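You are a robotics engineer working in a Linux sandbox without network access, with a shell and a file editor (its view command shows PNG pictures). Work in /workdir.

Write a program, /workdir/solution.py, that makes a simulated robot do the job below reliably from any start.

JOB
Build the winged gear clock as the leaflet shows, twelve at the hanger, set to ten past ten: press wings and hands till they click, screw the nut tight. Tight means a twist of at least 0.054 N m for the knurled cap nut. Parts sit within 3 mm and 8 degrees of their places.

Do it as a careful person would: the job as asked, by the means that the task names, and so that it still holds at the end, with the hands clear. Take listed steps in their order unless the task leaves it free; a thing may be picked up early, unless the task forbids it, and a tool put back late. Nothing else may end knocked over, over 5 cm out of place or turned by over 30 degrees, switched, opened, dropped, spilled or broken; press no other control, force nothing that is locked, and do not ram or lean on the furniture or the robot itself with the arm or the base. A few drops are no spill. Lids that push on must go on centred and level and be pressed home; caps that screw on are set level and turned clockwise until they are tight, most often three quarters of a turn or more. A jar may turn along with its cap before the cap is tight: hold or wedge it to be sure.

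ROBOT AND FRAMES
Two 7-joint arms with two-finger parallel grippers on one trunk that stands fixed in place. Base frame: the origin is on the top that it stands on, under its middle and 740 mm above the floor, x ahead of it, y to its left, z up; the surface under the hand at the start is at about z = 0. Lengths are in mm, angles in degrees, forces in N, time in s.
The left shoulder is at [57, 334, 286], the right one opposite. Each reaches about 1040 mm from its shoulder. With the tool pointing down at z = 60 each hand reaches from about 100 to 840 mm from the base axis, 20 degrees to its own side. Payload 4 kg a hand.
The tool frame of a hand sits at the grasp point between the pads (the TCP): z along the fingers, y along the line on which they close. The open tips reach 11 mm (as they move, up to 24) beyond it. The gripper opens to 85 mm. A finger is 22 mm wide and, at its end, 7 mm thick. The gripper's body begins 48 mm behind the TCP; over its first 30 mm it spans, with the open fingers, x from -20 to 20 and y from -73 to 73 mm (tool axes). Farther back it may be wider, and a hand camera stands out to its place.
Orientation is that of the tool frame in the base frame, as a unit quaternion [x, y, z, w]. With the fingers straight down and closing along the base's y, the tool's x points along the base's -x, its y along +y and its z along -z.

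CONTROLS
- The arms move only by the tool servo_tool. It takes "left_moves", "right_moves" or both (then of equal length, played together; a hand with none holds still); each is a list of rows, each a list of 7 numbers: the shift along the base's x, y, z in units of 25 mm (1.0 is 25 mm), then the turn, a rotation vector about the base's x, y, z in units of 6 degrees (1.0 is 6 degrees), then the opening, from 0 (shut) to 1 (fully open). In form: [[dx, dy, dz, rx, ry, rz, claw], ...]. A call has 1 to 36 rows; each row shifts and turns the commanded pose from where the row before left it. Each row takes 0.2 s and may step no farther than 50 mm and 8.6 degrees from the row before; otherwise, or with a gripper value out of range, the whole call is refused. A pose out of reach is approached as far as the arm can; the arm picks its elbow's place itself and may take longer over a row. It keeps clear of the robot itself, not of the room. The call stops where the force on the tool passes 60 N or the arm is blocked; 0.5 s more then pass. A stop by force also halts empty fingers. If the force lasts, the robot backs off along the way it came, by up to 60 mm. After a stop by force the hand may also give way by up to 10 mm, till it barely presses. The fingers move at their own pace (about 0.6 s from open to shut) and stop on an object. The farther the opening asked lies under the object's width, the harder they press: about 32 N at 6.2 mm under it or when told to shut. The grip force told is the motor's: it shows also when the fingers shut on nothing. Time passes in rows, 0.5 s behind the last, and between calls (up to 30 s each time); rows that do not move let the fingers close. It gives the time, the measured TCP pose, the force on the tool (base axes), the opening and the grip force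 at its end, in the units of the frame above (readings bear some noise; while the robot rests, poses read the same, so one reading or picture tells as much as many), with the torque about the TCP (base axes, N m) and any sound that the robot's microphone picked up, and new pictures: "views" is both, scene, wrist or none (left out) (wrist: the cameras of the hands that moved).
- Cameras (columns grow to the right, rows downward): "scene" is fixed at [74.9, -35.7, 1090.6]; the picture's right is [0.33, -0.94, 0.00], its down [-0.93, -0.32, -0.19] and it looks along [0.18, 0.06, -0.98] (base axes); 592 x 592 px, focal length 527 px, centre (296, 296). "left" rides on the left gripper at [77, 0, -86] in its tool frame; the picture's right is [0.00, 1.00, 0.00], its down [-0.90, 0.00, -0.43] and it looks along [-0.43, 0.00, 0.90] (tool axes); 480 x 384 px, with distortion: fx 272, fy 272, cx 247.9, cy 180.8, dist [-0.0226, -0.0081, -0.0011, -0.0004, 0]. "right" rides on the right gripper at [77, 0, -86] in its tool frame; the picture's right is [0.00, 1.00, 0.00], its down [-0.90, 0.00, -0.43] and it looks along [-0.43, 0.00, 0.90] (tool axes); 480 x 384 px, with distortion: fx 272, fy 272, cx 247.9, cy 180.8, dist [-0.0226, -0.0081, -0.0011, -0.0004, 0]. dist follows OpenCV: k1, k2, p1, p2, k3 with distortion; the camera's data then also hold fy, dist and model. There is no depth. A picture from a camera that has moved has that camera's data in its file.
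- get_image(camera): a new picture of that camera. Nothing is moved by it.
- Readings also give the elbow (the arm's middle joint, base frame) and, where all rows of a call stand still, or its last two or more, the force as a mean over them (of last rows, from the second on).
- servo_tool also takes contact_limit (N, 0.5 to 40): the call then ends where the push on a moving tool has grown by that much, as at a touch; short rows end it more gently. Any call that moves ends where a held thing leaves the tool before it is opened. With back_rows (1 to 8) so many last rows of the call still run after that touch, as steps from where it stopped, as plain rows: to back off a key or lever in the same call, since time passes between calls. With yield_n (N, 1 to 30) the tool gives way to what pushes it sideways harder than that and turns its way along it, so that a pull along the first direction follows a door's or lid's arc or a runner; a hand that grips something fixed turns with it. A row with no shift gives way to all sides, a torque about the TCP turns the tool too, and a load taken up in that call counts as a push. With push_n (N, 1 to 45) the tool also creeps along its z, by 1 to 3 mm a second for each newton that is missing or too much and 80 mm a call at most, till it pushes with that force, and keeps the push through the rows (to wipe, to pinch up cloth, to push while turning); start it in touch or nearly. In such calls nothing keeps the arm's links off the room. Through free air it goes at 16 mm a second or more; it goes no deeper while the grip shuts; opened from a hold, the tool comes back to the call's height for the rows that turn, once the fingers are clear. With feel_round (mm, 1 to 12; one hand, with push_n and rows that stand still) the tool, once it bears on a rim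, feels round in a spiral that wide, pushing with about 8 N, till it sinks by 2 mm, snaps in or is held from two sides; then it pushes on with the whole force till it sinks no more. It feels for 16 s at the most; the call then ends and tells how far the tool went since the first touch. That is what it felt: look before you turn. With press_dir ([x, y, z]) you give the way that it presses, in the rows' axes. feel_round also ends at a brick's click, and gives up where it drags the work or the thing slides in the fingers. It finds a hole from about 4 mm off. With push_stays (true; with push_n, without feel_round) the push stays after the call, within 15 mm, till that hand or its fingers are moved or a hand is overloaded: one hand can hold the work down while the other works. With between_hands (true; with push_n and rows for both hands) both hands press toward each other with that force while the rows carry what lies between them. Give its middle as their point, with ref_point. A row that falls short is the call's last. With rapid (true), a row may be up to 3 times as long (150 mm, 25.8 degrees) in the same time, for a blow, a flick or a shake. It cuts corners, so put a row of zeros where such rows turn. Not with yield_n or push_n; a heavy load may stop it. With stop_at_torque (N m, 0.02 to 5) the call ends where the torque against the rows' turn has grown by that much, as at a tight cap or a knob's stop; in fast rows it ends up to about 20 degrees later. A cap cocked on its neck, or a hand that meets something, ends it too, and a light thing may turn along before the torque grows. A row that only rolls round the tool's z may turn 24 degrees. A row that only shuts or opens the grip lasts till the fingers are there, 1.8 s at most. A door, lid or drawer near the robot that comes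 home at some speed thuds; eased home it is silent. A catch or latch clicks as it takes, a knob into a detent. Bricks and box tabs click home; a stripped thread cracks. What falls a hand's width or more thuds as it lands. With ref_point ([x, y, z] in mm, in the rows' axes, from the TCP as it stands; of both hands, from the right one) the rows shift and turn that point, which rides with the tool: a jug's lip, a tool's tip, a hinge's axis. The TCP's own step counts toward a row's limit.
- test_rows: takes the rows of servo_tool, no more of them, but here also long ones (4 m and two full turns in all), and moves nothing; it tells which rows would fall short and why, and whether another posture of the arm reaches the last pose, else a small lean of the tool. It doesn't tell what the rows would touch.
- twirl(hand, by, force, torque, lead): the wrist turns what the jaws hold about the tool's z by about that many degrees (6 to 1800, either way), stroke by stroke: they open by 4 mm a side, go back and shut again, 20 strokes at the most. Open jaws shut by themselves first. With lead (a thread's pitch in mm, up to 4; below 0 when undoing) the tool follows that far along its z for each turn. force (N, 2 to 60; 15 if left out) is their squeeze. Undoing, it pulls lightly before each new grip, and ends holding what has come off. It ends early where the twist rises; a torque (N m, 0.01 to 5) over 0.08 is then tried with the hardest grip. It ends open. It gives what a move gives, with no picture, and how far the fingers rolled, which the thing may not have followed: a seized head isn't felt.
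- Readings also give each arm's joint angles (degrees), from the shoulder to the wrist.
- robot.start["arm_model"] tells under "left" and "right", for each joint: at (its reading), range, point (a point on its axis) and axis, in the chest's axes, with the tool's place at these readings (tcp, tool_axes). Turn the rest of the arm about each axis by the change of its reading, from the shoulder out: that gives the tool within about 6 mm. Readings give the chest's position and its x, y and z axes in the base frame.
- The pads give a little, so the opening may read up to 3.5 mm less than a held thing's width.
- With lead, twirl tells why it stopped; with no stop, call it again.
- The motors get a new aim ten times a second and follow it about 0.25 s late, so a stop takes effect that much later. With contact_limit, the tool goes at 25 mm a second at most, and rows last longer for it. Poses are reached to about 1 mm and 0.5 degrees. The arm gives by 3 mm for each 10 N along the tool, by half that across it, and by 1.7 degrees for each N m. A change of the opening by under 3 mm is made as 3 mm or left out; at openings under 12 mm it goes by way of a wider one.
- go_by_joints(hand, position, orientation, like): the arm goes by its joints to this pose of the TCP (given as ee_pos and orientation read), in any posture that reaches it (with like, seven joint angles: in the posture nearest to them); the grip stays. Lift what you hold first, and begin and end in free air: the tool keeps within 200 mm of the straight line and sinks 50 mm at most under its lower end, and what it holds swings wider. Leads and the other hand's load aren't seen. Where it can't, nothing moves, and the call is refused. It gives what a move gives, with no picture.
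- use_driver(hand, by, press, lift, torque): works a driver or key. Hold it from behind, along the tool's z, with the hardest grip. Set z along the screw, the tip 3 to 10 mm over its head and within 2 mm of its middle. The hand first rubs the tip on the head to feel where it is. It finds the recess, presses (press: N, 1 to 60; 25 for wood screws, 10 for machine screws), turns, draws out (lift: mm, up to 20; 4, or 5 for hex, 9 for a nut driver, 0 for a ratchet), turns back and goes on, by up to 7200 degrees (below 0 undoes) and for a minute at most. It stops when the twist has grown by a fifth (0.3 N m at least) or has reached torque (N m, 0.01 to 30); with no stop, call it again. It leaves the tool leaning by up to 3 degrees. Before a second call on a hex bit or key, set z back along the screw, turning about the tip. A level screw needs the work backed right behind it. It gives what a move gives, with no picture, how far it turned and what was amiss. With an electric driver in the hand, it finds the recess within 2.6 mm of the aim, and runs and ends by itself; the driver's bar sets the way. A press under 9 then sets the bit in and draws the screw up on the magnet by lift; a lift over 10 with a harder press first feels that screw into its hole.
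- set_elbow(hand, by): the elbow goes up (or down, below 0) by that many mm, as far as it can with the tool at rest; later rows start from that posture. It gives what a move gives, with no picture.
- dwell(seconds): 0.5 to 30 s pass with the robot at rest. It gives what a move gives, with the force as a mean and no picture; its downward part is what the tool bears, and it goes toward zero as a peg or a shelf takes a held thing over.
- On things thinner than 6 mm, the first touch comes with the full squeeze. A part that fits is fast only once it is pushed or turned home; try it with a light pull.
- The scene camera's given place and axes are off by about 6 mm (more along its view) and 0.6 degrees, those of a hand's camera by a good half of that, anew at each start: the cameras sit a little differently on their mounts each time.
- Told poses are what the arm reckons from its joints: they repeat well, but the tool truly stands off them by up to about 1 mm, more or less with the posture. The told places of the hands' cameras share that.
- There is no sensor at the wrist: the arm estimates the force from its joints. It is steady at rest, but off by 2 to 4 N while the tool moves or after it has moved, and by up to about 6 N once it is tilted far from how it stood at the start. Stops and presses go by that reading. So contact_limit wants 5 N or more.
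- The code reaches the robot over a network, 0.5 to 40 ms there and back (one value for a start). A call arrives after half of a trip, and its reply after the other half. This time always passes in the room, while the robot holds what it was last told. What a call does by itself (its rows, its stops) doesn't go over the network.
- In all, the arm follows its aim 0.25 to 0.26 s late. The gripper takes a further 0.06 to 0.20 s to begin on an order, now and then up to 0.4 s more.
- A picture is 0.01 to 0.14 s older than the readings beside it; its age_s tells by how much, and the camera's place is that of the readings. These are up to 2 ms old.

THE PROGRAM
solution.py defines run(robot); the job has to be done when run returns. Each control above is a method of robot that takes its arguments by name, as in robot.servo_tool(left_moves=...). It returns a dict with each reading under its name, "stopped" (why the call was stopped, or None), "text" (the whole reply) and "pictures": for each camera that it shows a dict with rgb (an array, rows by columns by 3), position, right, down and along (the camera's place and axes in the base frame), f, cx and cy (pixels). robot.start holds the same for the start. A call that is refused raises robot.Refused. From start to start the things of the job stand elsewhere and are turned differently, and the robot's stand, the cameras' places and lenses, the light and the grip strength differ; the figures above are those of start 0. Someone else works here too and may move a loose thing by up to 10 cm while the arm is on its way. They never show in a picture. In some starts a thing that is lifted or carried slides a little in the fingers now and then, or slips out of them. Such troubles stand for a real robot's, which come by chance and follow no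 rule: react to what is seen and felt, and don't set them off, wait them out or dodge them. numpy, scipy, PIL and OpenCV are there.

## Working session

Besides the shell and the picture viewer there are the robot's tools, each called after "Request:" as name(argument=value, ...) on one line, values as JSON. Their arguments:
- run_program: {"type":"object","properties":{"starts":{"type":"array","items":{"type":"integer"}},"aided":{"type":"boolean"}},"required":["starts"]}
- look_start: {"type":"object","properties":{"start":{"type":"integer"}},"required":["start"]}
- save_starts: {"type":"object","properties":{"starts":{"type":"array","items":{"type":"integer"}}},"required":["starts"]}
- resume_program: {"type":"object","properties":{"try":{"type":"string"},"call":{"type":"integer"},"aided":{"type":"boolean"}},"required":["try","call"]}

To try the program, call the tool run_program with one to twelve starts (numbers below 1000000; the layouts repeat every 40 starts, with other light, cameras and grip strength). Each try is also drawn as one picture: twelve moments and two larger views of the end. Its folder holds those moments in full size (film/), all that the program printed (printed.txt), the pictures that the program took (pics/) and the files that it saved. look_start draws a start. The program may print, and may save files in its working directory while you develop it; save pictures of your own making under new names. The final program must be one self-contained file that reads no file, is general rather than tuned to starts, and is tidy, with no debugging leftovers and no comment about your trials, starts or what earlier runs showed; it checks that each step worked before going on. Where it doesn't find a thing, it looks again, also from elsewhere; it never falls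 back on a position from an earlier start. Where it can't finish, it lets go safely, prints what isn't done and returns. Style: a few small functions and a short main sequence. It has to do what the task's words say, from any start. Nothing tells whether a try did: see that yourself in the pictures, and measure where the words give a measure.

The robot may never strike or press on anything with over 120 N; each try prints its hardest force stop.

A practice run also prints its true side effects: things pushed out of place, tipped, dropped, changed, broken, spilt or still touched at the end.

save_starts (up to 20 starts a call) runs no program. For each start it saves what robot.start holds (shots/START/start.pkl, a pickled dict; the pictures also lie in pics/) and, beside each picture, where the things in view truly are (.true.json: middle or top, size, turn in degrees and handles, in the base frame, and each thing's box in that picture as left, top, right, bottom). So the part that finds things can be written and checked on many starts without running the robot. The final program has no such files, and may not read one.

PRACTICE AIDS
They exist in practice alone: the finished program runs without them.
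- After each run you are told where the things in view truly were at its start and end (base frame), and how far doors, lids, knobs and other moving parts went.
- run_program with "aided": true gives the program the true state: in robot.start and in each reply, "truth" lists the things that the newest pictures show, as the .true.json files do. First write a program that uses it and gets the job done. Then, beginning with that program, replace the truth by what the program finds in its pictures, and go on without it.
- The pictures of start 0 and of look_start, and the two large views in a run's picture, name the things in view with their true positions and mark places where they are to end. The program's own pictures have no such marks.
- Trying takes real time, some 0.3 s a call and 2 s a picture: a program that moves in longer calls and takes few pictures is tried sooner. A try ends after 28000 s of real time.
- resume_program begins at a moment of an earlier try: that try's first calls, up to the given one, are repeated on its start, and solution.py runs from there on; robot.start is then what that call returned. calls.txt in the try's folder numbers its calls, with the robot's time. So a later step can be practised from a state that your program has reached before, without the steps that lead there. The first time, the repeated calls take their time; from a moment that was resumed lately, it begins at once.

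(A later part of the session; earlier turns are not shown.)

Request:
run_program(starts=[35,4,6], aided=true)

```text
start 35: the program ran to its end; ended at 2687 s after 1566 calls; force stops 0; side effects: none; picture: runs/013_start35/film.png
truly, at the start (base frame, mm): clock plaque middle [285.0, 77.0, 32.0], turned -136.0 degrees; numeral ring middle [249.0, 482.0, 13.0], turned -79.0 degrees; large brass gear middle [309.0, -323.0, 14.0], turned 130.0 degrees; copper gear middle [193.0, -158.0, 14.0], turned -119.0 degrees; steel gear middle [362.0, -227.0, 14.0], turned 153.0 degrees; verdigris gear middle [218.0, -293.0, 14.0], turned -86.0 degrees; small black gear middle [214.0, -235.0, 14.0], turned -86.0 degrees; hour hand middle [269.0, -195.0, 12.0], turned -176.0 degrees; minute hand middle [422.0, -142.0, 12.0], turned 116.0 degrees; left wing middle [460.0, 472.0, 14.0], turned -81.0 degrees; right wing middle [435.0, 348.0, 14.0], turned 34.0 degrees; knurled cap nut middle [487.0, -326.0, 7.0], turned -156.0 degrees; ring board middle [327.0, 415.0, 4.0], turned -97.0 degrees; clock leaflet middle [610.0, 94.0, 133.0], turned -91.0 degrees; ledger paper pad middle [630.0, 560.0, 6.0], turned -93.0 degrees; gear board middle [314.0, -228.0, 4.0], turned -86.0 degrees
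truly, at the end (base frame, mm): clock plaque middle [285.0, 77.0, 32.0], turned -135.0 degrees; numeral ring middle [279.0, 82.0, 23.0], turned -135.0 degrees; large brass gear middle [309.0, 91.0, 28.0], turned 165.0 degrees; copper gear middle [270.0, 51.0, 28.0], turned 152.0 degrees; steel gear middle [254.0, 108.0, 28.0], turned 134.0 degrees; verdigris gear middle [218.0, -293.0, 14.0], turned -86.0 degrees; small black gear middle [214.0, -235.0, 14.0], turned -86.0 degrees; hour hand middle [269.0, -195.0, 12.0], turned -176.0 degrees; minute hand middle [422.0, -142.0, 12.0], turned 116.0 degrees; left wing middle [422.0, 43.0, 6.0], turned 156.0 degrees; right wing middle [434.0, 348.0, 14.0], turned 34.0 degrees; knurled cap nut middle [487.0, -326.0, 7.0], turned -156.0 degrees
 16.0 | on seat [ 0.5  0.7 66.5] -0.0 err [-0.5  0.4 -4.5] t0/4 y1
1519  2605     fit_plaque #385  0.20 [278.5  83.5  -0.1] -135.3 NOT SEEN err [-0.2  0.1] -0
1519  2605     fit_plaque #385 120 0.19 [278.5  83.5  -0.1] -135.3 NOT SEEN err [-0.2  0.1] -0
1526  2616     fit_plaque #387  0.48 [278.6  83.4  -0.1] -135.3  err [-0. -0.] -0
1526  2616     fit_plaque #387 160 0.48 [278.6  83.4  -0.1] -135.3  err [-0. -0.] -0
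1529  2625     fit_held #388 0.38 hub [-0.7 -0.1 24.6] turned [ 0.1 -0.1  0. ] w 16.0 | on seat [-0.6  0.1 66.8] 0.0 err [-1.   0.6 -5.3] t0/3 y1
1529  2625     fit_plaque #388  0.20 [278.6  83.4  -0.1] -135.3 NOT SEEN err [-0. -0.] -0
1529  2625     fit_plaque #388  0.17 [278.6  82.9  -0.3] 45.6 NOT SEEN err [-12.8  12.2] -179
1529  2625     fit_plaque #388 120 0.17 [278.6  82.9  -0.3] 45.6 NOT SEEN err [-12.8  12.2] -179
1536  2637     fit_plaque #390  0.47 [278.6  83.5  -0.1] -135.3  err [-0.1  0.1] -0
1536  2637     fit_plaque #390 160 0.47 [278.6  83.5  -0.1] -135.3  err [-0.1  0.1] -0
1539  2640     fit_held #391 0.39 hub [-0.8 -0.  24.7] turned [ 0.  -0.2 -0.1] w 16.0 | on seat [ 0.9 -0.  66.2] 0.3 err [-1.2  0.8 -5. ] t0/3 y-0
1539  2640     fit_plaque #391  0.20 [278.6  83.5  -0.1] -135.3 NOT SEEN err [-0.1  0.1] -0
1539  2640     fit_plaque #391  0.20 [278.3  84.2   0.1] -132.4 NOT SEEN err [-0.   1.1] 3
1539  2640     fit_plaque #391 120 0.20 [278.3  84.2   0.1] -132.4 NOT SEEN err [-0.   1.1] 3
1546  2651     fit_plaque #393  0.51 [278.4  83.5  -0.2] -135.4  err [-0.3  0.1] -0
1546  2651     fit_plaque #393 160 0.51 [278.4  83.5  -0.2] -135.4  err [-0.3  0.1] -0
1549  2659     fit_held #394 0.39 hub [-0.9 -0.4 24.9] turned [ 0.1  0.1 -0. ] w 16.0 | on seat [ 0.6 -0.4 67.1] 0.1 err [-0.4  1.1 -5. ] t0/4 y1
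1549  2659     fit_plaque #394  0.20 [278.4  83.5  -0.2] -135.4 NOT SEEN err [-0.3  0.1] -0
1549  2659     fit_plaque #394  0.19 [278.5  83.6   0. ] 45.3 NOT SEEN err [-12.9  13. ] -180
1549  2659     fit_plaque #394 120 0.19 [278.5  83.6   0. ] 45.3 NOT SEEN err [-12.9  13. ] -180
1556  2670     fit_plaque #396  0.50 [278.5  83.4  -0.2] -135.3  err [-0.1  0. ] -0
1556  2670     fit_plaque #396 160 0.50 [278.5  83.4  -0.2] -135.3  err [-0.1  0. ] -0
left wing: it could not be lined up
1556  2670   set_down 
1559  2679    move #396 {'contact_limit': 6} touch off [-0.3  0.3 10.6] F [ 0.5 -0.2 -0.8]
Not done: left wing, right wing, black gear, verdigris gear, hour hand, minute hand, cap nut
1566  2688  pictures 397 real 3272 cpu 390

start 4: the program ran to its end; ended at 2036 s after 1184 calls; force stops 0; side effects: none; picture: runs/013_start4/film.png
truly, at the start (base frame, mm): clock plaque middle [323.0, 76.0, 32.0], turned -48.0 degrees; numeral ring middle [289.0, 479.0, 13.0], turned 104.0 degrees; large brass gear middle [276.0, -331.0, 14.0], turned 141.0 degrees; copper gear middle [187.0, -188.0, 14.0], turned -88.0 degrees; steel gear middle [308.0, -234.0, 14.0], turned -88.0 degrees; verdigris gear middle [190.0, -304.0, 14.0], turned -88.0 degrees; small black gear middle [188.0, -246.0, 14.0], turned -88.0 degrees; hour hand middle [245.0, -207.0, 12.0], turned -178.0 degrees; minute hand middle [421.0, -197.0, 12.0], turned -167.0 degrees; left wing middle [472.0, 403.0, 14.0], turned -82.0 degrees; right wing middle [456.0, 319.0, 14.0], turned -6.0 degrees; knurled cap nut middle [366.0, -318.0, 15.0], turned 100.0 degrees; clock leaflet middle [624.0, 102.0, 133.0], turned -92.0 degrees; gear board middle [288.0, -243.0, 4.0],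 turned -88.0 degrees; ring board middle [334.0, 383.0, 4.0], turned -96.0 degrees; floral paper pad middle [630.0, -325.0, 6.0], turned -88.0 degrees
truly, at the end (base frame, mm): clock plaque middle [320.0, 77.0, 32.0], turned -47.0 degrees; numeral ring middle [315.0, 72.0, 23.0], turned -45.0 degrees; large brass gear middle [307.0, 102.0, 28.0], turned 134.0 degrees; copper gear middle [347.0, 61.0, 28.0], turned -47.0 degrees; steel gear middle [288.0, 47.0, 28.0], turned -48.0 degrees; verdigris gear middle [190.0, -306.0, 14.0], turned -88.0 degrees; small black gear middle [189.0, -248.0, 14.0], turned -89.0 degrees; hour hand middle [239.0, -216.0, 12.0], turned -177.0 degrees; minute hand middle [421.0, -201.0, 12.0], turned -167.0 degrees; left wing middle [246.0, 177.0, 24.0], turned -48.0 degrees; right wing middle [286.0, -163.0, 6.0], turned -86.0 degrees; knurled cap nut middle [366.0, -321.0, 15.0], turned 100.0 degrees
-163.   11.] ['right 0.18'] missing 0
1001  1667    confirm #240 left 0.18 [ 294.5 -163.1   11.1] tilt 159 err [ 1.1 -1.2  4.9] t159/179 y-0
1001  1667    plan #240 left lean -125 hub [11.  -0.  21.1] STAGE
1007  1686    move #241 {'contact_limit': 8}  off [ 0.2 -0.4 -0.2] F [-0.3  1.2  1.9]
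1008  1687    move #241 shut 0.0
right wing: it is not in the fingers
1010  1689   take 
1027  1720     recognise #245 [ 295. -163.   10.] ['right 0.19-'] missing 1
1027  1720     hunt right wing near [ 294.7 -162.6   10.4]
1041  1750      recognise #249 [360.  -4.  12.] [] missing 1
1049  1765      recognise #251 [ 300. -133.   12.] ['right 0.19', 'black 0.14-', 'hour  0.12-', 'minut 0.15-'] missing 0
right wing: it lay elsewhere
1051  1770   take 
1067  1800     recognise #255 [ 299. -166.   13.] ['right 0.17'] missing 0
1067  1800    confirm #255 left 0.17 [ 298.9 -166.4   10.5] tilt 165 err [ 1.5 -1.3  4.7] t165/179 y0
1067  1800    plan #255 right lean -125 hub [ 8.   0.  20.1] STAGE
1089  1842     recognise #259 [ 299. -166.   11.] ['right 0.19', 'minut 0.16-'] missing 0
1089  1842    confirm #259 right 0.19 [ 297.8 -166.1    9.8] tilt 164 err [ 0.5 -1.   3.8] t164/179 y-0
1089  1842    plan #259 right lean -140 hub [ 8.  -0.  20.1] STAGE
1095  1862    move #260 {'contact_limit': 8}  off [-0.1  0.2  0.2] F [-1.5 -0.4  1. ]
1096  1864    move #260 shut 0.0
right wing: it is not in the fingers
1098  1866   take 
1115  1901     recognise #264 [ 298. -166.   10.] ['right 0.18', 'hour  0.35-', 'minut 0.15-'] missing 0
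1115  1901    confirm #264 right 0.18 [ 293.4 -165.6   10.5] tilt 168 err [ 0.8 -0.8  5. ] t168/180 y0
1115  1901    plan #264 left lean -140 hub [ 8.  -0.  23.1] STAGE
1137  1943     recognise #268 [ 293. -166.   11.] ['right 0.18', 'minut 0.16-'] missing 0
1137  1943    confirm #268 left 0.18 [ 293.4 -165.1   10.5] tilt 158 err [ 0.8 -0.3  4.3] t158/180 y-0
1137  1943    plan #268 left lean -140 hub [ 8.  -0.  19.1] STAGE
1143  1963    move #269 {'contact_limit': 8}  off [ 0.3 -0.3  0.6] F [-1.   1.   1.9]
1144  1964    move #269 shut 0.0
right wing: it is not in the fingers
1146  1966   take 
1163  1993     recognise #273 [ 293. -165.   10.] ['minut 0.16-'] missing 1
1163  1993     hunt right wing near [ 293.5 -165.1   10.3]
1177  2024      recognise #277 [ 302. -136.   12.] ['right 0.17'] missing 0
right wing: it lay elsewhere
Not done: right wing, black gear, verdigris gear, hour hand, minute hand, cap nut
1184  2036  pictures 278 real 2170 cpu 302

start 6: the program ran to its end; ended at 1847 s after 996 calls; force stops 0; side effects: none; picture: runs/013_start6/film.png
truly, at the start (base frame, mm): clock plaque middle [358.0, -233.0, 32.0], turned -123.0 degrees; numeral ring middle [204.0, 52.0, 13.0], turned -140.0 degrees; large brass gear middle [356.0, -623.0, 14.0], turned -174.0 degrees; copper gear middle [243.0, -437.0, 14.0], turned 154.0 degrees; steel gear middle [341.0, -562.0, 14.0], turned -149.0 degrees; verdigris gear middle [249.0, -625.0, 14.0], turned -131.0 degrees; small black gear middle [227.0, -529.0, 14.0], turned -95.0 degrees; hour hand middle [288.0, -498.0, 12.0], turned 175.0 degrees; minute hand middle [434.0, -486.0, 12.0], turned 140.0 degrees; left wing middle [380.0, 183.0, 14.0], turned 1.0 degrees; right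 wing middle [431.0, 46.0, 14.0], turned 17.0 degrees; knurled cap nut middle [489.0, -620.0, 7.0], turned 3.0 degrees; ring board middle [338.0, 67.0, 4.0], turned -77.0 degrees; gear board middle [327.0, -537.0, 4.0], turned -95.0 degrees; clock leaflet middle [628.0, -210.0, 133.0], turned -91.0 degrees; floral paper pad middle [630.0, -625.0, 6.0], turned -88.0 degrees
truly, at the end (base frame, mm): clock plaque middle [358.0, -233.0, 32.0], turned -124.0 degrees; numeral ring middle [311.0, -7.0, 13.0], turned -156.0 degrees; large brass gear middle [379.0, -214.0, 28.0], turned -123.0 degrees; copper gear middle [348.0, -262.0, 28.0], turned 92.0 degrees; steel gear middle [321.0, -208.0, 28.0], turned -34.0 degrees; verdigris gear middle [249.0, -625.0, 14.0], turned -131.0 degrees; small black gear middle [227.0, -529.0, 14.0], turned -95.0 degrees; hour hand middle [288.0, -498.0, 12.0], turned 175.0 degrees; minute hand middle [434.0, -486.0, 12.0], turned 140.0 degrees; right wing middle [431.0, 46.0, 14.0], turned 17.0 degrees; knurled cap nut middle [489.0, -620.0, 7.0], turned 3.0 degrees; gear board middle [327.0, -537.0, 4.0], turned -95.0 degrees
0.28 [ 350.4 -228.4    0.5] -124.1 NOT SEEN err [-0.1 -0.4] -0
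 954  1754     fit_plaque #238 120 0.28 [ 350.4 -228.4    0.5] -124.1 NOT SEEN err [-0.1 -0.4] -0
 961  1773     fit_plaque #240  0.37 [ 350.8 -228.9   -0.1] -123.9  err [ 0.3 -0.9] 0
 961  1773     fit_plaque #240 160 0.37 [ 350.8 -228.9   -0.1] -123.9  err [ 0.3 -0.9] 0
 964  1777     fit_held #241 0.33 hub [ 0.   0.3 26.2] turned [-0.  -0.3  0.1] w 18.9 | on seat [ 0.4  0.  67.4] 0.0 err [-0.4 -1.3  0.8] t0/1 y0
 964  1777     fit_plaque #241  0.45 [ 350.1 -228.6    0.1] -123.9  err [-0.5 -0.6] 0
 965  1780     move #241 {'contact_limit': 8}  off [ 0.3  0.3 -0.8] F [ 0.7 -0.7 -1. ]
 966  1780     fit_held #242 0.32 hub [ 0.2 -0.3 25.9] turned [ 0.1  0.2 -0. ] w 18.9 | on seat [-0.9 -0.2  8.4] 0.0 err [-0.5 -0.8  0.1] t0/1 y0
 966  1780     fit_plaque #242  0.27 [ 350.1 -228.6    0.1] -123.9 NOT SEEN err [-0.5 -0.6] 0
 966  1780     fit_plaque #242  0.26 [ 350.5 -228.4    0.7] 48.9 NOT SEEN err [-14.3  10.6] 173
 966  1780     fit_plaque #242 120 0.26 [ 350.5 -228.4    0.7] 48.9 NOT SEEN err [-14.3  10.6] 173
 973  1795     fit_plaque #244  0.38 [ 350.6 -228.7   -0.2] -123.8  err [ 0.1 -0.7] 0
 973  1795     fit_plaque #244 160 0.38 [ 350.6 -228.7   -0.2] -123.8  err [ 0.1 -0.7] 0
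 976  1805     fit_held #245 0.34 hub [ 0.3 -0.  26.3] turned [-0.1 -0.8  0.6] w 18.9 | on seat [-0.1 -0.1 66.4] -0.3 err [-0.4 -0.6 -0.3] t0/1 y-1
 976  1805     fit_plaque #245  0.45 [ 350.2 -228.4    0.5] -123.9  err [-0.3 -0.4] 0
 977  1808     move #245 {'contact_limit': 8}  off [-0.5  0.7 -0.1] F [-0.8 -0.7 -1.3]
 978  1808     fit_held #246 0.33 hub [-0.5 -0.2 25.9] turned [ 0.3  0.9 -0.6] w 18.9 | on seat [-0.9 -0.   8.9] 0.9 err [-0.4 -0.6 -0.2] t1/1 y-0
 978  1808     fit_plaque #246  0.29 [ 350.2 -228.4    0.5] -123.9 NOT SEEN err [-0.3 -0.4] 0
 978  1808     fit_plaque #246  0.26 [ 350.3 -228.6    0.4] 48.9 NOT SEEN err [-14.4  10.3] 173
 978  1808     fit_plaque #246 120 0.26 [ 350.3 -228.6    0.4] 48.9 NOT SEEN err [-14.4  10.3] 173
 985  1828     fit_plaque #248  0.39 [ 350.8 -228.8   -0.2] -123.8  err [ 0.3 -0.8] 0
 985  1828     fit_plaque #248 160 0.39 [ 350.8 -228.8   -0.2] -123.8  err [ 0.3 -0.8] 0
numeral ring: it could not be lined up
 985  1828   set_down 
 989  1838    move #248 {'contact_limit': 6} touch off [ 0.1 -0.  13. ] F [-1.3  0.2  1.3]
Not done: numeral ring, left wing, right wing, black gear, verdigris gear, hour hand, minute hand, cap nut
 996  1847  pictures 249 real 2013 cpu 246
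```

```bash
cd /workdir; head -150 runs/013_start35/printed.txt | cut -c1-190
```

```text
  50    96   fit_plaque #11  0.57 [277.8  83.3   4.2] -135.2  err [-0.9 -0. ] 1
  50    96  adjust #11 right [ 0.3 -0.1  3.8] [ 0.4 -0.1 -0. ] [0.61, 0.61, 0.62, 0.61]
  72   143   fit_plaque #15  0.61 [277.   81.1  -2.1] -135.5  err [-1.7 -2.3] 0
  72   143  adjust #15 left [ 2.   2.4 -1.5] [0.1 0.1 0.1] [0.63, 0.63, 0.62, 0.62]
  72   143  see_ring #15 0.35 err [-2.1  3.4 -3.8] t2/0 y2
  81   168  recognise #17 [ 305. -312.   12.] ['brass 0.51', 'black 0.14-', 'hour  0.14', 'minut 0.17', 'cap n 0.21'] missing 9
  89   187  recognise #19 [ 195. -150.   12.] ['steel 0.17-', 'coppe 0.50', 'right 0.13-', 'black 0.15-', 'minut 0.15-'] missing 8
  98   209  recognise #21 [ 448. -126.   12.] ['steel 0.13-', 'left  0.14-', 'right 0.13-', 'black 0.22-', 'hour  0.23', 'minut 0.41'] missing 7
 107   238  recognise #23 [ 216. -287.   12.] ['steel 0.14-', 'verdi 0.42', 'hour  0.15-', 'minut 0.16-'] missing 6
 122   269  recognise #25 [ 482. -332.   12.] ['left  0.13-', 'right 0.13-', 'hour  0.13-', 'minut 0.21-', 'cap n 0.55'] missing 5
 135   295  recognise #27 [451. 343.  12.] ['steel 0.13-', 'left  0.17', 'right 0.32', 'black 0.13-', 'hour  0.18', 'minut 0.17-'] missing 2
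 145   315  recognise #29 [ 368. -231.   12.] ['steel 0.36', 'black 0.22', 'hour  0.14-', 'minut 0.12-'] missing 1
 156   336  recognise #31 [464. 492.  12.] ['left  0.39', 'right 0.16-', 'black 0.13-', 'hour  0.18', 'minut 0.21'] missing 1
 167   356  recognise #33 [ 214. -228.   12.] ['steel 0.16', 'left  0.13', 'black 0.40', 'hour  0.13-', 'minut 0.14-'] missing 0
 167   356  install =========== steel gear
 167   356   take 
 175   370     recognise #35 [ 361. -226.   14.] ['steel 0.38', 'black 0.23', 'hour  0.15-'] missing 0
 175   370    confirm #35 left 0.38 [ 361.3 -226.2   15.2] tilt 1 err [-0.7  0.8  1.2] t1/0 y1
 175   370    plan #35 left lean -0 hub [ 4.   0.  23.1] seat
 181   384    move #36 {'contact_limit': 8}  off [ 0.1  0.8 -0.1] F [-0.9  0.5  0.4]
 182   385    move #36 shut 14.1
 183   386   put_on 
 188   392     fit_held #37 0.29 hub [ 4.   0.1 24.7] turned [ 0.1  1.5 -0.3] w 14.1 | on seat [ 0.1  0.1 61.3] 0.2 err [-0.2  1.1 -0.7] t2/0 y1
 188   392     fit_plaque #37  0.60 [279.1  83.2   0.4] -135.5  err [ 0.4 -0.2] 0
 189   395     move #37 {'contact_limit': 8}  off [ 0.2 -0.1 -0. ] F [-0.6  1.  -0.1]
 190   395     fit_held #38 0.25 hub [ 3.8  0.4 24.8] turned [0.2 0.2 0.3] w 14.1 | on seat [ 0.  -0.  15.8] 0.1 err [-0.2  0.9 -0.7] t0/1 y1
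 190   395     fit_plaque #38  0.58 [278.8  83.5   0.3] -135.6  err [0.1 0.1] 0
 192   398    move #38 {'contact_limit': 6} touch off [-0.1  0.5  2.3] F [-0.8  1.1  1. ]
 193   398    fit_held #39 0.23 hub [ 3.9  0.3 25.3] turned [ 0.5 -1.3  1. ] w 14.1 | on seat [-0.4 -0.4 -1.1] -1.0 err [-0.4  1.7 -0.8] t1/0 y-1
 193   398    fit_plaque #39  0.55 [278.9  83.2   0.2] -135.6  err [ 0.2 -0.2] -1
 204   411    fit_plaque #41  0.69 [278.9  83.1   0.1] -135.5  err [ 0.2 -0.3] -1
 204   411    misfit #41 steel gear 0.32 [0.6 0.4 0.7] tilt 2.0 yaw -0.8 err [-0.3  0.1  0.8] t2/0 y-0
 204   411  install =========== copper gear
 204   411   take 
 213   424     recognise #43 [ 193. -158.   14.] ['coppe 0.51', 'left  0.14-', 'right 0.13-', 'black 0.14-', 'minut 0.12-'] missing 0
 213   424    confirm #43 left 0.51 [ 193.1 -157.8   14.5] tilt 1 err [0.1 0.2 0.5] t1/0 y-0
 213   424    plan #43 left lean -0 hub [ 0.  -0.  23.1] seat
 219   443    move #44 {'contact_limit': 8}  off [-0.2  0.  -0. ] F [-0.9  0.4 -0.4]
 220   444    move #44 shut 13.6
 221   444   put_on 
 225   452     fit_held #45 0.30 hub [-0.4  0.3 24.2] turned [-0.2  0.9  0.4] w 13.6 | on seat [ 0.1 -1.1 61.7] -0.3 err [ 0.1  1.2 -0.1] t1/1 y0
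 225   452     fit_plaque #45  0.53 [279.1  83.2  -0.1] -135.8  err [ 0.4 -0.2] -1
 226   455     move #45 {'contact_limit': 8}  off [-0.5  0.6 -0.4] F [-0.8  0.2  0.4]
 227   455     fit_held #46 0.29 hub [-0.7  0.4 24.7] turned [-0.1 -0.7 -0.5] w 13.6 | on seat [-0.4 -1.2 15.1] 0.5 err [ 0.3  1.5 -1. ] t1/1 y1
 227   455     fit_plaque #46  0.46 [279.   83.3  -0.1] -135.7  err [ 0.3 -0.1] -1
 229   458    move #46 {'contact_limit': 6} touch off [-0.2  0.4  2.4] F [-1.2  0.9  0.4]
 230   458    fit_held #47 0.31 hub [-0.6  0.3 25.1] turned [-0.  -0.7  0.5] w 13.6 | on seat [-0.4 -0.4 -0.9] -0.7 err [-0.2  1.1 -1.1] t1/0 y-0
 230   458    fit_plaque #47  0.45 [279.1  83.   -0.5] -135.7  err [ 0.3 -0.5] 0
 241   471    fit_plaque #49  0.67 [278.8  83.    0.1] -135.6  err [ 0.1 -0.4] 0
 241   471    misfit #49 copper gear 0.45 [ 0.4 -0.4 -0.2] tilt 0.8 yaw -1.2 err [-0.9  0.2 -0.1] t1/0 y0
 241   471  install =========== brass gear
 241   471   take 
 250   486     recognise #51 [ 309. -322.   15.] ['brass 0.49', 'hour  0.13-', 'minut 0.16-', 'cap n 0.19'] missing 0
 250   486    confirm #51 left 0.49 [ 309.  -322.1   14. ] tilt 1 err [-0.   0.9  0. ] t1/0 y-1
 250   486    plan #51 right lean -0 hub [-4.   0.  23.1] seat
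 264   513     recognise #53 [ 309. -322.   14.] ['brass 0.51', 'black 0.14', 'minut 0.14', 'cap n 0.22'] missing 0
 264   513    confirm #53 right 0.51 [ 308.4 -321.2   14.3] tilt 0 err [-0.6  1.8  0.3] t0/0 y-0
 264   513    plan #53 right lean -0 hub [-4.   0.  23.1] seat
 270   527    move #54 {'contact_limit': 8}  off [ 0.1 -0.3 -0.9] F [-1.9 -1.6  0. ]
 271   528    move #54 shut 14.1
 272   529   put_on 
 277   535     fit_held #55 0.32 hub [-4.  -1.2 23.1] turned [-0.8  0.2 -0.6] w 14.1 | on seat [-0.4 -1.2 63.2] 0.4 err [-1.8  0.2 -0.8] t1/0 y1
 277   535     fit_plaque #55  0.51 [277.9  83.4   0.1] -135.2  err [-0.8 -0. ] 1
 278   538     move #55 {'contact_limit': 8}  off [-0.2 -0.2  0. ] F [-0.6 -1.9 -0.6]
 279   538     fit_held #56 0.35 hub [-4.  -1.1 23.3] turned [-0.2 -0.1  0. ] w 14.1 | on seat [ 0.1  0.3 15.8] -0.0 err [-1.1  0.3 -0.1] t0/1 y1
 279   538     fit_plaque #56  0.43 [278.2  83.5   0.1] -135.2  err [-0.4  0.1] 1
 281   541    move #56 {'contact_limit': 6} touch off [-0.3 -0.2  2.4] F [-0.4 -1.3 -0.6]
 282   541    fit_held #57 0.34 hub [-4.4 -1.  23.6] turned [-0.1 -0.6 -0. ] w 14.1 | on seat [ 0.8 -0.1 -0.9] -0.0 err [-1.4  0.2 -0.9] t1/0 y-0
 282   541    fit_plaque #57  0.41 [278.3  83.3  -0.2] -135.3  err [-0.4 -0.1] 1
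 293   554    fit_plaque #59  0.65 [278.   82.9   0.4] -135.3  err [-0.7 -0.5] 1
 293   554    misfit #59 brass gear 0.48 [-0.3  0.1  0.3] tilt 0.5 yaw 0.1 err [-0.7  0.3  0.6] t1/0 y-0
 293   554  install =========== numeral ring
 293   554   take 
 306   576     see_ring #61 0.43 err [-0.1  0.6  0.8] t0/0 y-1
 306   576    confirm #61 left 0.00 [248.9 482.6  13.8] tilt 0 err [-0.1  0.6  0.8] t0/0 y-1
 306   576    plan #61 left lean -0 hub [ 0. 67. 24.] seat
 311   588    move #62 {'contact_limit': 8}  off [-0.1 -0.9  1. ] F [-0.7 -0.1  0. ]
 312   589    move #62 shut 18.9
 313   590   put_on 
 318   597     fit_held #63 0.33 hub [-0.7 -0.7 26.2] turned [-1.2  0.6 -0.1] w 18.9 | on seat [-0.6 -1.1 66.5] 0.4 err [-0.3  0.2  0.4] t1/0 y0
 318   597     fit_plaque #63  0.46 [278.9  83.4  -0.4] -135.5  err [ 0.2 -0.1] 0
 319   601     move #63 {'contact_limit': 8}  off [-0. -0.  0.] F [-0.4  1.1 -0.3]
 320   601     fit_held #64 0.37 hub [ 0.6 -0.8 25.7] turned [0.2 0.2 0. ] w 18.9 | on seat [-0.4  0.4  9. ] 0.3 err [-0.5  0.3  0.1] t0/1 y-0
 320   601     fit_plaque #64  0.31 [278.7  83.1   0.2] -135.7  err [ 0.  -0.4] 0
 322   603    move #64 {'contact_limit': 6}  off [ 0.2 -0.1  2. ] F [-0.3  1.   2.6]
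 323   603    fit_held #65 0.37 hub [ 0.5 -0.6 26.1] turned [-1.3 -0.2  0.3] w 18.9 | on seat [0.3 0.6 0.4] 0.1 err [-0.   0.5  1.1] t2/0 y-1
 323   603    fit_plaque #65  0.25 [278.7  83.1   0.2] -135.7 NOT SEEN err [ 0.  -0.4] 0
 323   603    fit_plaque #65  0.25 [278.8  83.1  -0. ] -135.6 NOT SEEN err [ 0.1 -0.3] 0
 323   603    fit_plaque #65 120 0.25 [278.8  83.1  -0. ] -135.6 NOT SEEN err [ 0.1 -0.3] 0
 330   614    fit_plaque #67  0.45 [279.1  83.5  -0. ] -135.5  err [0.4 0. ] 0
 330   614    fit_plaque #67 160 0.45 [279.1  83.5  -0. ] -135.5  err [0.4 0. ] 0
 334   618     fit_held #68 0.35 hub [ 0.4 -0.8 25.8] turned [-0.9  0.6  0. ] w 18.9 | on seat [ 0.1  0.4 68.2] 0.1 err [-0.7  0.2  0.7] t1/0 y-0
 334   618     fit_plaque #68  0.47 [278.7  83.3   0. ] -135.5  err [ 0.  -0.1] 1
 335   622     move #68 {'contact_limit': 8}  off [ 0.3  0.2 -0.1] F [-1.1  0.2 -0.1]
 336   622     fit_held #69 0.37 hub [ 0.8 -0.7 25.8] turned [ 0.2  0.3 -0. ] w 18.9 | on seat [-0.4  0.3  8.7] 0.1 err [0.2 0.4 0.3] t0/1 y-0
 336   622     fit_plaque #69  0.30 [278.7  83.3   0. ] -135.5 NOT SEEN err [ 0.  -0.1] 1
 336   622     fit_plaque #69  0.30 [278.1  84.    0.1] -136.4 NOT SEEN err [-0.7  0.5] -0
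 336   622     fit_plaque #69 120 0.30 [278.1  84.    0.1] -136.4 NOT SEEN err [-0.7  0.5] -0
 343   631     fit_plaque #71  0.42 [278.8  83.4  -0.3] -135.6  err [ 0.1 -0. ] 0
 343   631     fit_plaque #71 160 0.42 [278.8  83.4  -0.3] -135.6  err [ 0.1 -0. ] 0
 346   637     fit_held #72 0.36 hub [ 0.7 -0.6 25.9] turned [-0.2 -0.1  0.1] w 18.9 | on seat [ 0.4  0.3 67.5] -0.0 err [-0.2  0.9  0.7] t0/1 y-1
 346   637     fit_plaque #72  0.46 [278.6  83.1  -0. ] -135.5  err [-0.1 -0.3] 0
 347   641     move #72 {'contact_limit': 8}  off [ 0.3 -0.5 -0.3] F [-1.7  0.1 -1.1]
 348   641     fit_held #73 0.37 hub [ 1.  -0.7 25.8] turned [ 0.2  0.2 -0.1] w 18.9 | on seat [-0.1  0.8  8.4] -0.0 err [ 0.2  0.6 -0.2] t0/1 y-1
 348   641     fit_plaque #73  0.29 [278.6  83.1  -0. ] -135.5 NOT SEEN err [-0.1 -0.3] 0
 348   641     fit_plaque #73  0.29 [277.8  84.   -0.2] -136.4 NOT SEEN err [-1.   0.5] -0
 348   641     fit_plaque #73 120 0.29 [277.8  84.   -0.2] -136.4 NOT SEEN err [-1.   0.5] -0
 355   650     fit_plaque #75  0.41 [278.9  83.7  -0.2] -135.7  err [0.2 0.2] 0
 355   650     fit_plaque #75 160 0.41 [278.9  83.7  -0.2] -135.7  err [0.2 0.2] 0
 358   656     fit_held #76 0.36 hub [ 0.2 -0.8 25.7] turned [-0.2 -0.2 -0.1] w 18.9 | on seat [-0.3 -1.  66.9] 0.1 err [-0.6  0.6  0.2] t0/1 y0
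 358   656     fit_plaque #76  0.45 [278.7  83.4   0.2] -135.5  err [0. 0.] 1
 359   660     move #76 {'contact_limit': 8}  off [-0.1  0.7 -0.1] F [-1.1  1.1  0.4]
 360   660     fit_held #77 0.37 hub [ 1.5 -0.8 25.7] turned [ 0.2  0.1 -0. ] w 18.9 | on seat [-0.6  0.2  8.8] -0.2 err [0.2 0.8 0.5] t0/1 y0
 360   660     fit_plaque #77  0.30 [278.7  83.4   0.2] -135.5 NOT SEEN err [0. 0.] 1
 360   660     fit_plaque #77  0.28 [279.   83.1   0.1] 37.3 NOT SEEN err [-11.5  13.2] 173
 360   660     fit_plaque #77 120 0.28 [279.   83.1   0.1] 37.3 NOT SEEN err [-11.5  13.2] 173
 367   670     fit_plaque #79  0.40 [279.1  83.5  -0.3] -135.4  err [0.4 0. ] 1
 367   670     fit_plaque #79 160 0.40 [279.1  83.5  -0.3] -135.4  err [0.4 0. ] 1
 370   675     fit_held #80 0.36 hub [ 0.6 -0.6 26.1] turned [-0.2 -0.   0.1] w 18.9 | on seat [ 0.1  0.  66.6] -0.0 err [ 0.   0.4 -0.3] t0/1 y-0
 370   675     fit_plaque #80  0.45 [278.9  83.2  -0.3] -135.5  err [ 0.3 -0.2] 0
 371   679     move #80 {'contact_limit': 8}  off [ 0.2 -0.2 -0.5] F [-0.4  0.6 -1.4]
 372   679     fit_held #81 0.38 hub [ 0.8 -1.  25.6] turned [0.2 0.  0. ] w 18.9 | on seat [-0.2  0.1  9. ] 0.0 err [0.2 0.2 0.2] t0/1 y-0
 372   679     fit_plaque #81  0.30 [278.9  83.2  -0.3] -135.5 NOT SEEN err [ 0.3 -0.2] 0
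 372   679     fit_plaque #81  0.30 [278.   84.    0.2] -136.3 NOT SEEN err [-0.8  0.5] -0
 372   679     fit_plaque #81 120 0.30 [278.   84.    0.2] -136.3 NOT SEEN err [-0.8  0.5] -0
 379   689     fit_plaque #83  0.42 [279.2  83.5  -0.3] -135.6  err [0.5 0. ] 0
 379   689     fit_plaque #83 160 0.42 [279.2  83.5  -0.3] -135.6  err [0.5 0. ] 0
numeral ring: it could not be lined up
 379   689   set_down 
 382   697    move #83 {'contact_limit': 6} touch off [0.4 0.2 6.9] F [0.2 0.4 1.2]
 385   700   take 
 393   709     see_ring #85 0.40 err [ 0.1  0.7 -0.6] t6/4 y-1
 393   709    confirm #85 left 0.00 [301.1 -96.2  10.4] tilt 6 err [ 0.1  0.7 -0.6] t6/4 y-1
 393   709    plan #85 left lean -0 hub [ -0. -67.  24.] seat
 398   717    move #86 {'contact_limit': 8}  off [ 0.5  0.9 -0.6] F [0.5 0.  0.5]
 399   718    move #86 shut 18.9
 400   718   put_on 
 404   722     fit_held #87 0.35 hub [ 1.2  0.5 22.3] turned [ 0.1 -0.8 -0.9] w 18.9 | on seat [ 0.5  0.1 69. ] 0.9 err [-0.2  1.  -0.8] t1/1 y-1
 404   722     fit_plaque #87  0.47 [278.9  83.4   0.2] -135.6  err [ 0.2 -0. ] 0
 405   725     move #87 {'contact_limit': 8}  off [-0.  -0.3 -0.1] F [-0.3 -0.7 -1.5]
 406   725     fit_held #88 0.38 hub [ 0.2  0.7 21.4] turned [-0.6 -0.3 -0.3] w 18.9 | on seat [0.6 0.5 9. ] 0.1 err [-0.1  0.7 -0.3] t1/2 y-1
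 406   725     fit_plaque #88  0.34 [279.   83.2   0.5] -135.5  err [ 0.3 -0.2] 1
numeral ring: its seat is out of reach with this grasp
 406   725   set_down 
 410   732    move #88 {'contact_limit': 6} touch off [ 0.5 -0.9  7.6] F [-0.1  0.6 -0.6]
 413   735   take 
 421   746     see_ring #90 0.40 err [-0.5  0.3  1.2] t4/4 y-0
 421   746    confirm #90 left 0.00 [299.5 -96.7  12.2] tilt 4 err [-0.5  0.3  1.2] t4/4 y-0
 421   746    plan #90 left lean -0 hub [ 0. 67. 24.] seat
 426   756    move #91 {'contact_limit': 8}  off [-0.4  0.9 -0.3] F [0.7 0.  0.3]
```

```bash
cd /workdir; grep -v "fit_plaque\|fit_held" runs/013_start35/printed.txt | sed -n '88,200p' | cut -c1-170 | grep -v "contact_limit': 8" | head -70; echo; grep -n "left wing" runs/013_start4/printed.txt | head -3
```

```text
 468   814    move #103 {'contact_limit': 6}  off [ 0.2 -0.4  1.9] F [-1.7  0.2  3.5]
 496   858    move #112 {'contact_limit': 6} touch off [-0.4  0.   2. ] F [ 0.  -0.3  1.2]
 512   882    move #117 {'contact_limit': 6} touch off [-0.2 -0.   2. ] F [0.4 1.3 1.9]
numeral ring: it could not be lined up
 569   976   set_down 
 572   983    move #136 {'contact_limit': 6} touch off [ 0.7 -0.5  5.9] F [ 0.2  1.1 -0.4]
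 575   986   take 
 583   995     see_ring #138 0.41 err [-0.2  0.6  0.9] t4/4 y-1
 583   995    confirm #138 left 0.00 [300.8 -96.4  11.9] tilt 4 err [-0.2  0.6  0.9] t4/4 y-1
 583   995    plan #138 left lean -0 hub [ 0. 67. 24.] seat
 589  1005    move #139 shut 18.9
 590  1006   put_on 
 598  1015    move #141 {'contact_limit': 6} touch off [-0.3 -0.4  1.6] F [0.1 0.4 0.7]
 609  1028    misfit #144 numeral ring 0.46 [ 0.2  0.6 -0.9] tilt 2.1 yaw 0.1 err [ 0.1  0.8 -0.6] t2/0 y-0
 609  1028  install =========== left wing
 609  1028   take 
 617  1044     recognise #146 [460. 471.  13.] ['left  0.36', 'right 0.15-', 'hour  0.14', 'minut 0.13'] missing 0
 617  1044    confirm #146 left 0.36 [459.9 470.8  13.1] tilt 3 err [-1.3  0.2 -1.3] t3/0 y0
 617  1044    plan #146 left lean -0 hub [-0.   0.  24.1] seat
 624  1064    move #147 shut 15.7
 625  1064   put_on 
left wing: it could not be lined up
 675  1164   set_down 
 678  1170    move #163 {'contact_limit': 6} touch off [-0.2  0.1 12.6] F [-1.2  0.4  1. ]
 681  1173   take 
 690  1186     recognise #165 [300. -57.   6.] ['left  0.36', 'right 0.16', 'black 0.14-', 'hour  0.16-', 'minut 0.16-'] missing 0
 690  1186    confirm #165 left 0.36 [300.1 -57.2   5.6] tilt 1 err [-1.6  0.5 -0.9] t1/0 y2
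 690  1186    plan #165 left lean -0 hub [-0.   0.  24.1] seat
 697  1199    move #166 shut 15.7
 698  1200   put_on 
left wing: it could not be lined up
 748  1300   set_down 
 751  1308    move #182 {'contact_limit': 6} touch off [ 1.  -0.3 12.2] F [0.2 0.3 0.8]
 754  1310   take 
 763  1322     recognise #184 [310. -57.   6.] ['left  0.36', 'right 0.15', 'hour  0.14-', 'minut 0.14-'] missing 0
 763  1322    confirm #184 left 0.36 [310.4 -57.3   4. ] tilt 2 err [-1.3  1.4 -2.4] t2/0 y2
 763  1322    plan #184 left lean -0 hub [-0.   0.  24.1] seat
 770  1336    move #185 shut 15.7
 771  1337   put_on 
left wing: it could not be lined up
 821  1441   set_down 
 824  1449    move #201 {'contact_limit': 6} touch off [-1.   0.4 10.8] F [ 0.  -0.1  0.3]
 827  1451   take 
 836  1463     recognise #203 [330. -57.   6.] ['left  0.39', 'right 0.18', 'black 0.13-', 'hour  0.14-', 'minut 0.13-'] missing 0
 836  1463    confirm #203 left 0.39 [329.7 -56.8   4.7] tilt 2 err [-2.   0.9 -1.8] t2/0 y2
 836  1463    plan #203 left lean -0 hub [-0.   0.  24.1] seat
 843  1477    move #204 shut 16.0
 844  1477   put_on 
left wing: it could not be lined up
 894  1572   set_down 
 897  1578    move #220 {'contact_limit': 6} touch off [ 0.3 -0.2 12.1] F [0.6 0.6 0.4]
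 900  1581   take 
 909  1592     recognise #222 [340. -57.   6.] ['left  0.38', 'right 0.17', 'black 0.13-', 'hour  0.13-', 'minut 0.13-'] missing 0
 909  1592    confirm #222 left 0.38 [340.4 -57.4   4.6] tilt 2 err [-2.3  1.3 -1.9] t2/0 y1
 909  1592    plan #222 left lean -0 hub [-0.   0.  24.1] seat
 916  1607    move #223 shut 15.7
 917  1608   put_on 
 928  1623    move #226 {'contact_limit': 6} touch off [-0.5  0.1  2.3] F [-0.3  0.6 -0.1]
 944  1648    move #231 {'contact_limit': 6} touch off [-0.4  0.2  6.5] F [ 0.   0.8 -0.5]
 960  1678    move #236 {'contact_limit': 6} touch off [ 0.5 -0.3  7.1] F [-0.5 -1.2  1. ]
 988  1733    move #245 {'contact_limit': 6} touch off [ 0.7 -0.6  5.3] F [ 0.6 -0.4  1.3]
1004  1760    move #250 {'contact_limit': 6} touch off [ 0.1 -0.4  5.9] F [ 1.1 -0.9  0.5]
1020  1785    move #255 {'contact_limit': 6} touch off [ 0.4 -0.6  6. ] F [1.2 0.1 1.1]
1036  1814    move #260 {'contact_limit': 6} touch off [-0.1 -0.1  5.8] F [ 0.7  0.1 -1. ]
1052  1842    move #265 {'contact_limit': 6} touch off [-1.3  0.1  0.4] F [ 0.2  0.7 -0.6]
left wing: it did not go onto its pin
1061  1860   set_down 
1064  1867    move #268 {'contact_limit': 6} touch off [-0.1 -0.4 13.7] F [ 0.7 -0.3  0.6]
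1067  1870   take 
1076  1881     recognise #270 [310. -57.   6.] ['left  0.37', 'right 0.18', 'black 0.12-', 'hour  0.14-', 'minut 0.14-'] missing 0

150: 424   759  install =========== left wing
230:left wing: it could not be lined up
326:left wing: it could not be lined up
```

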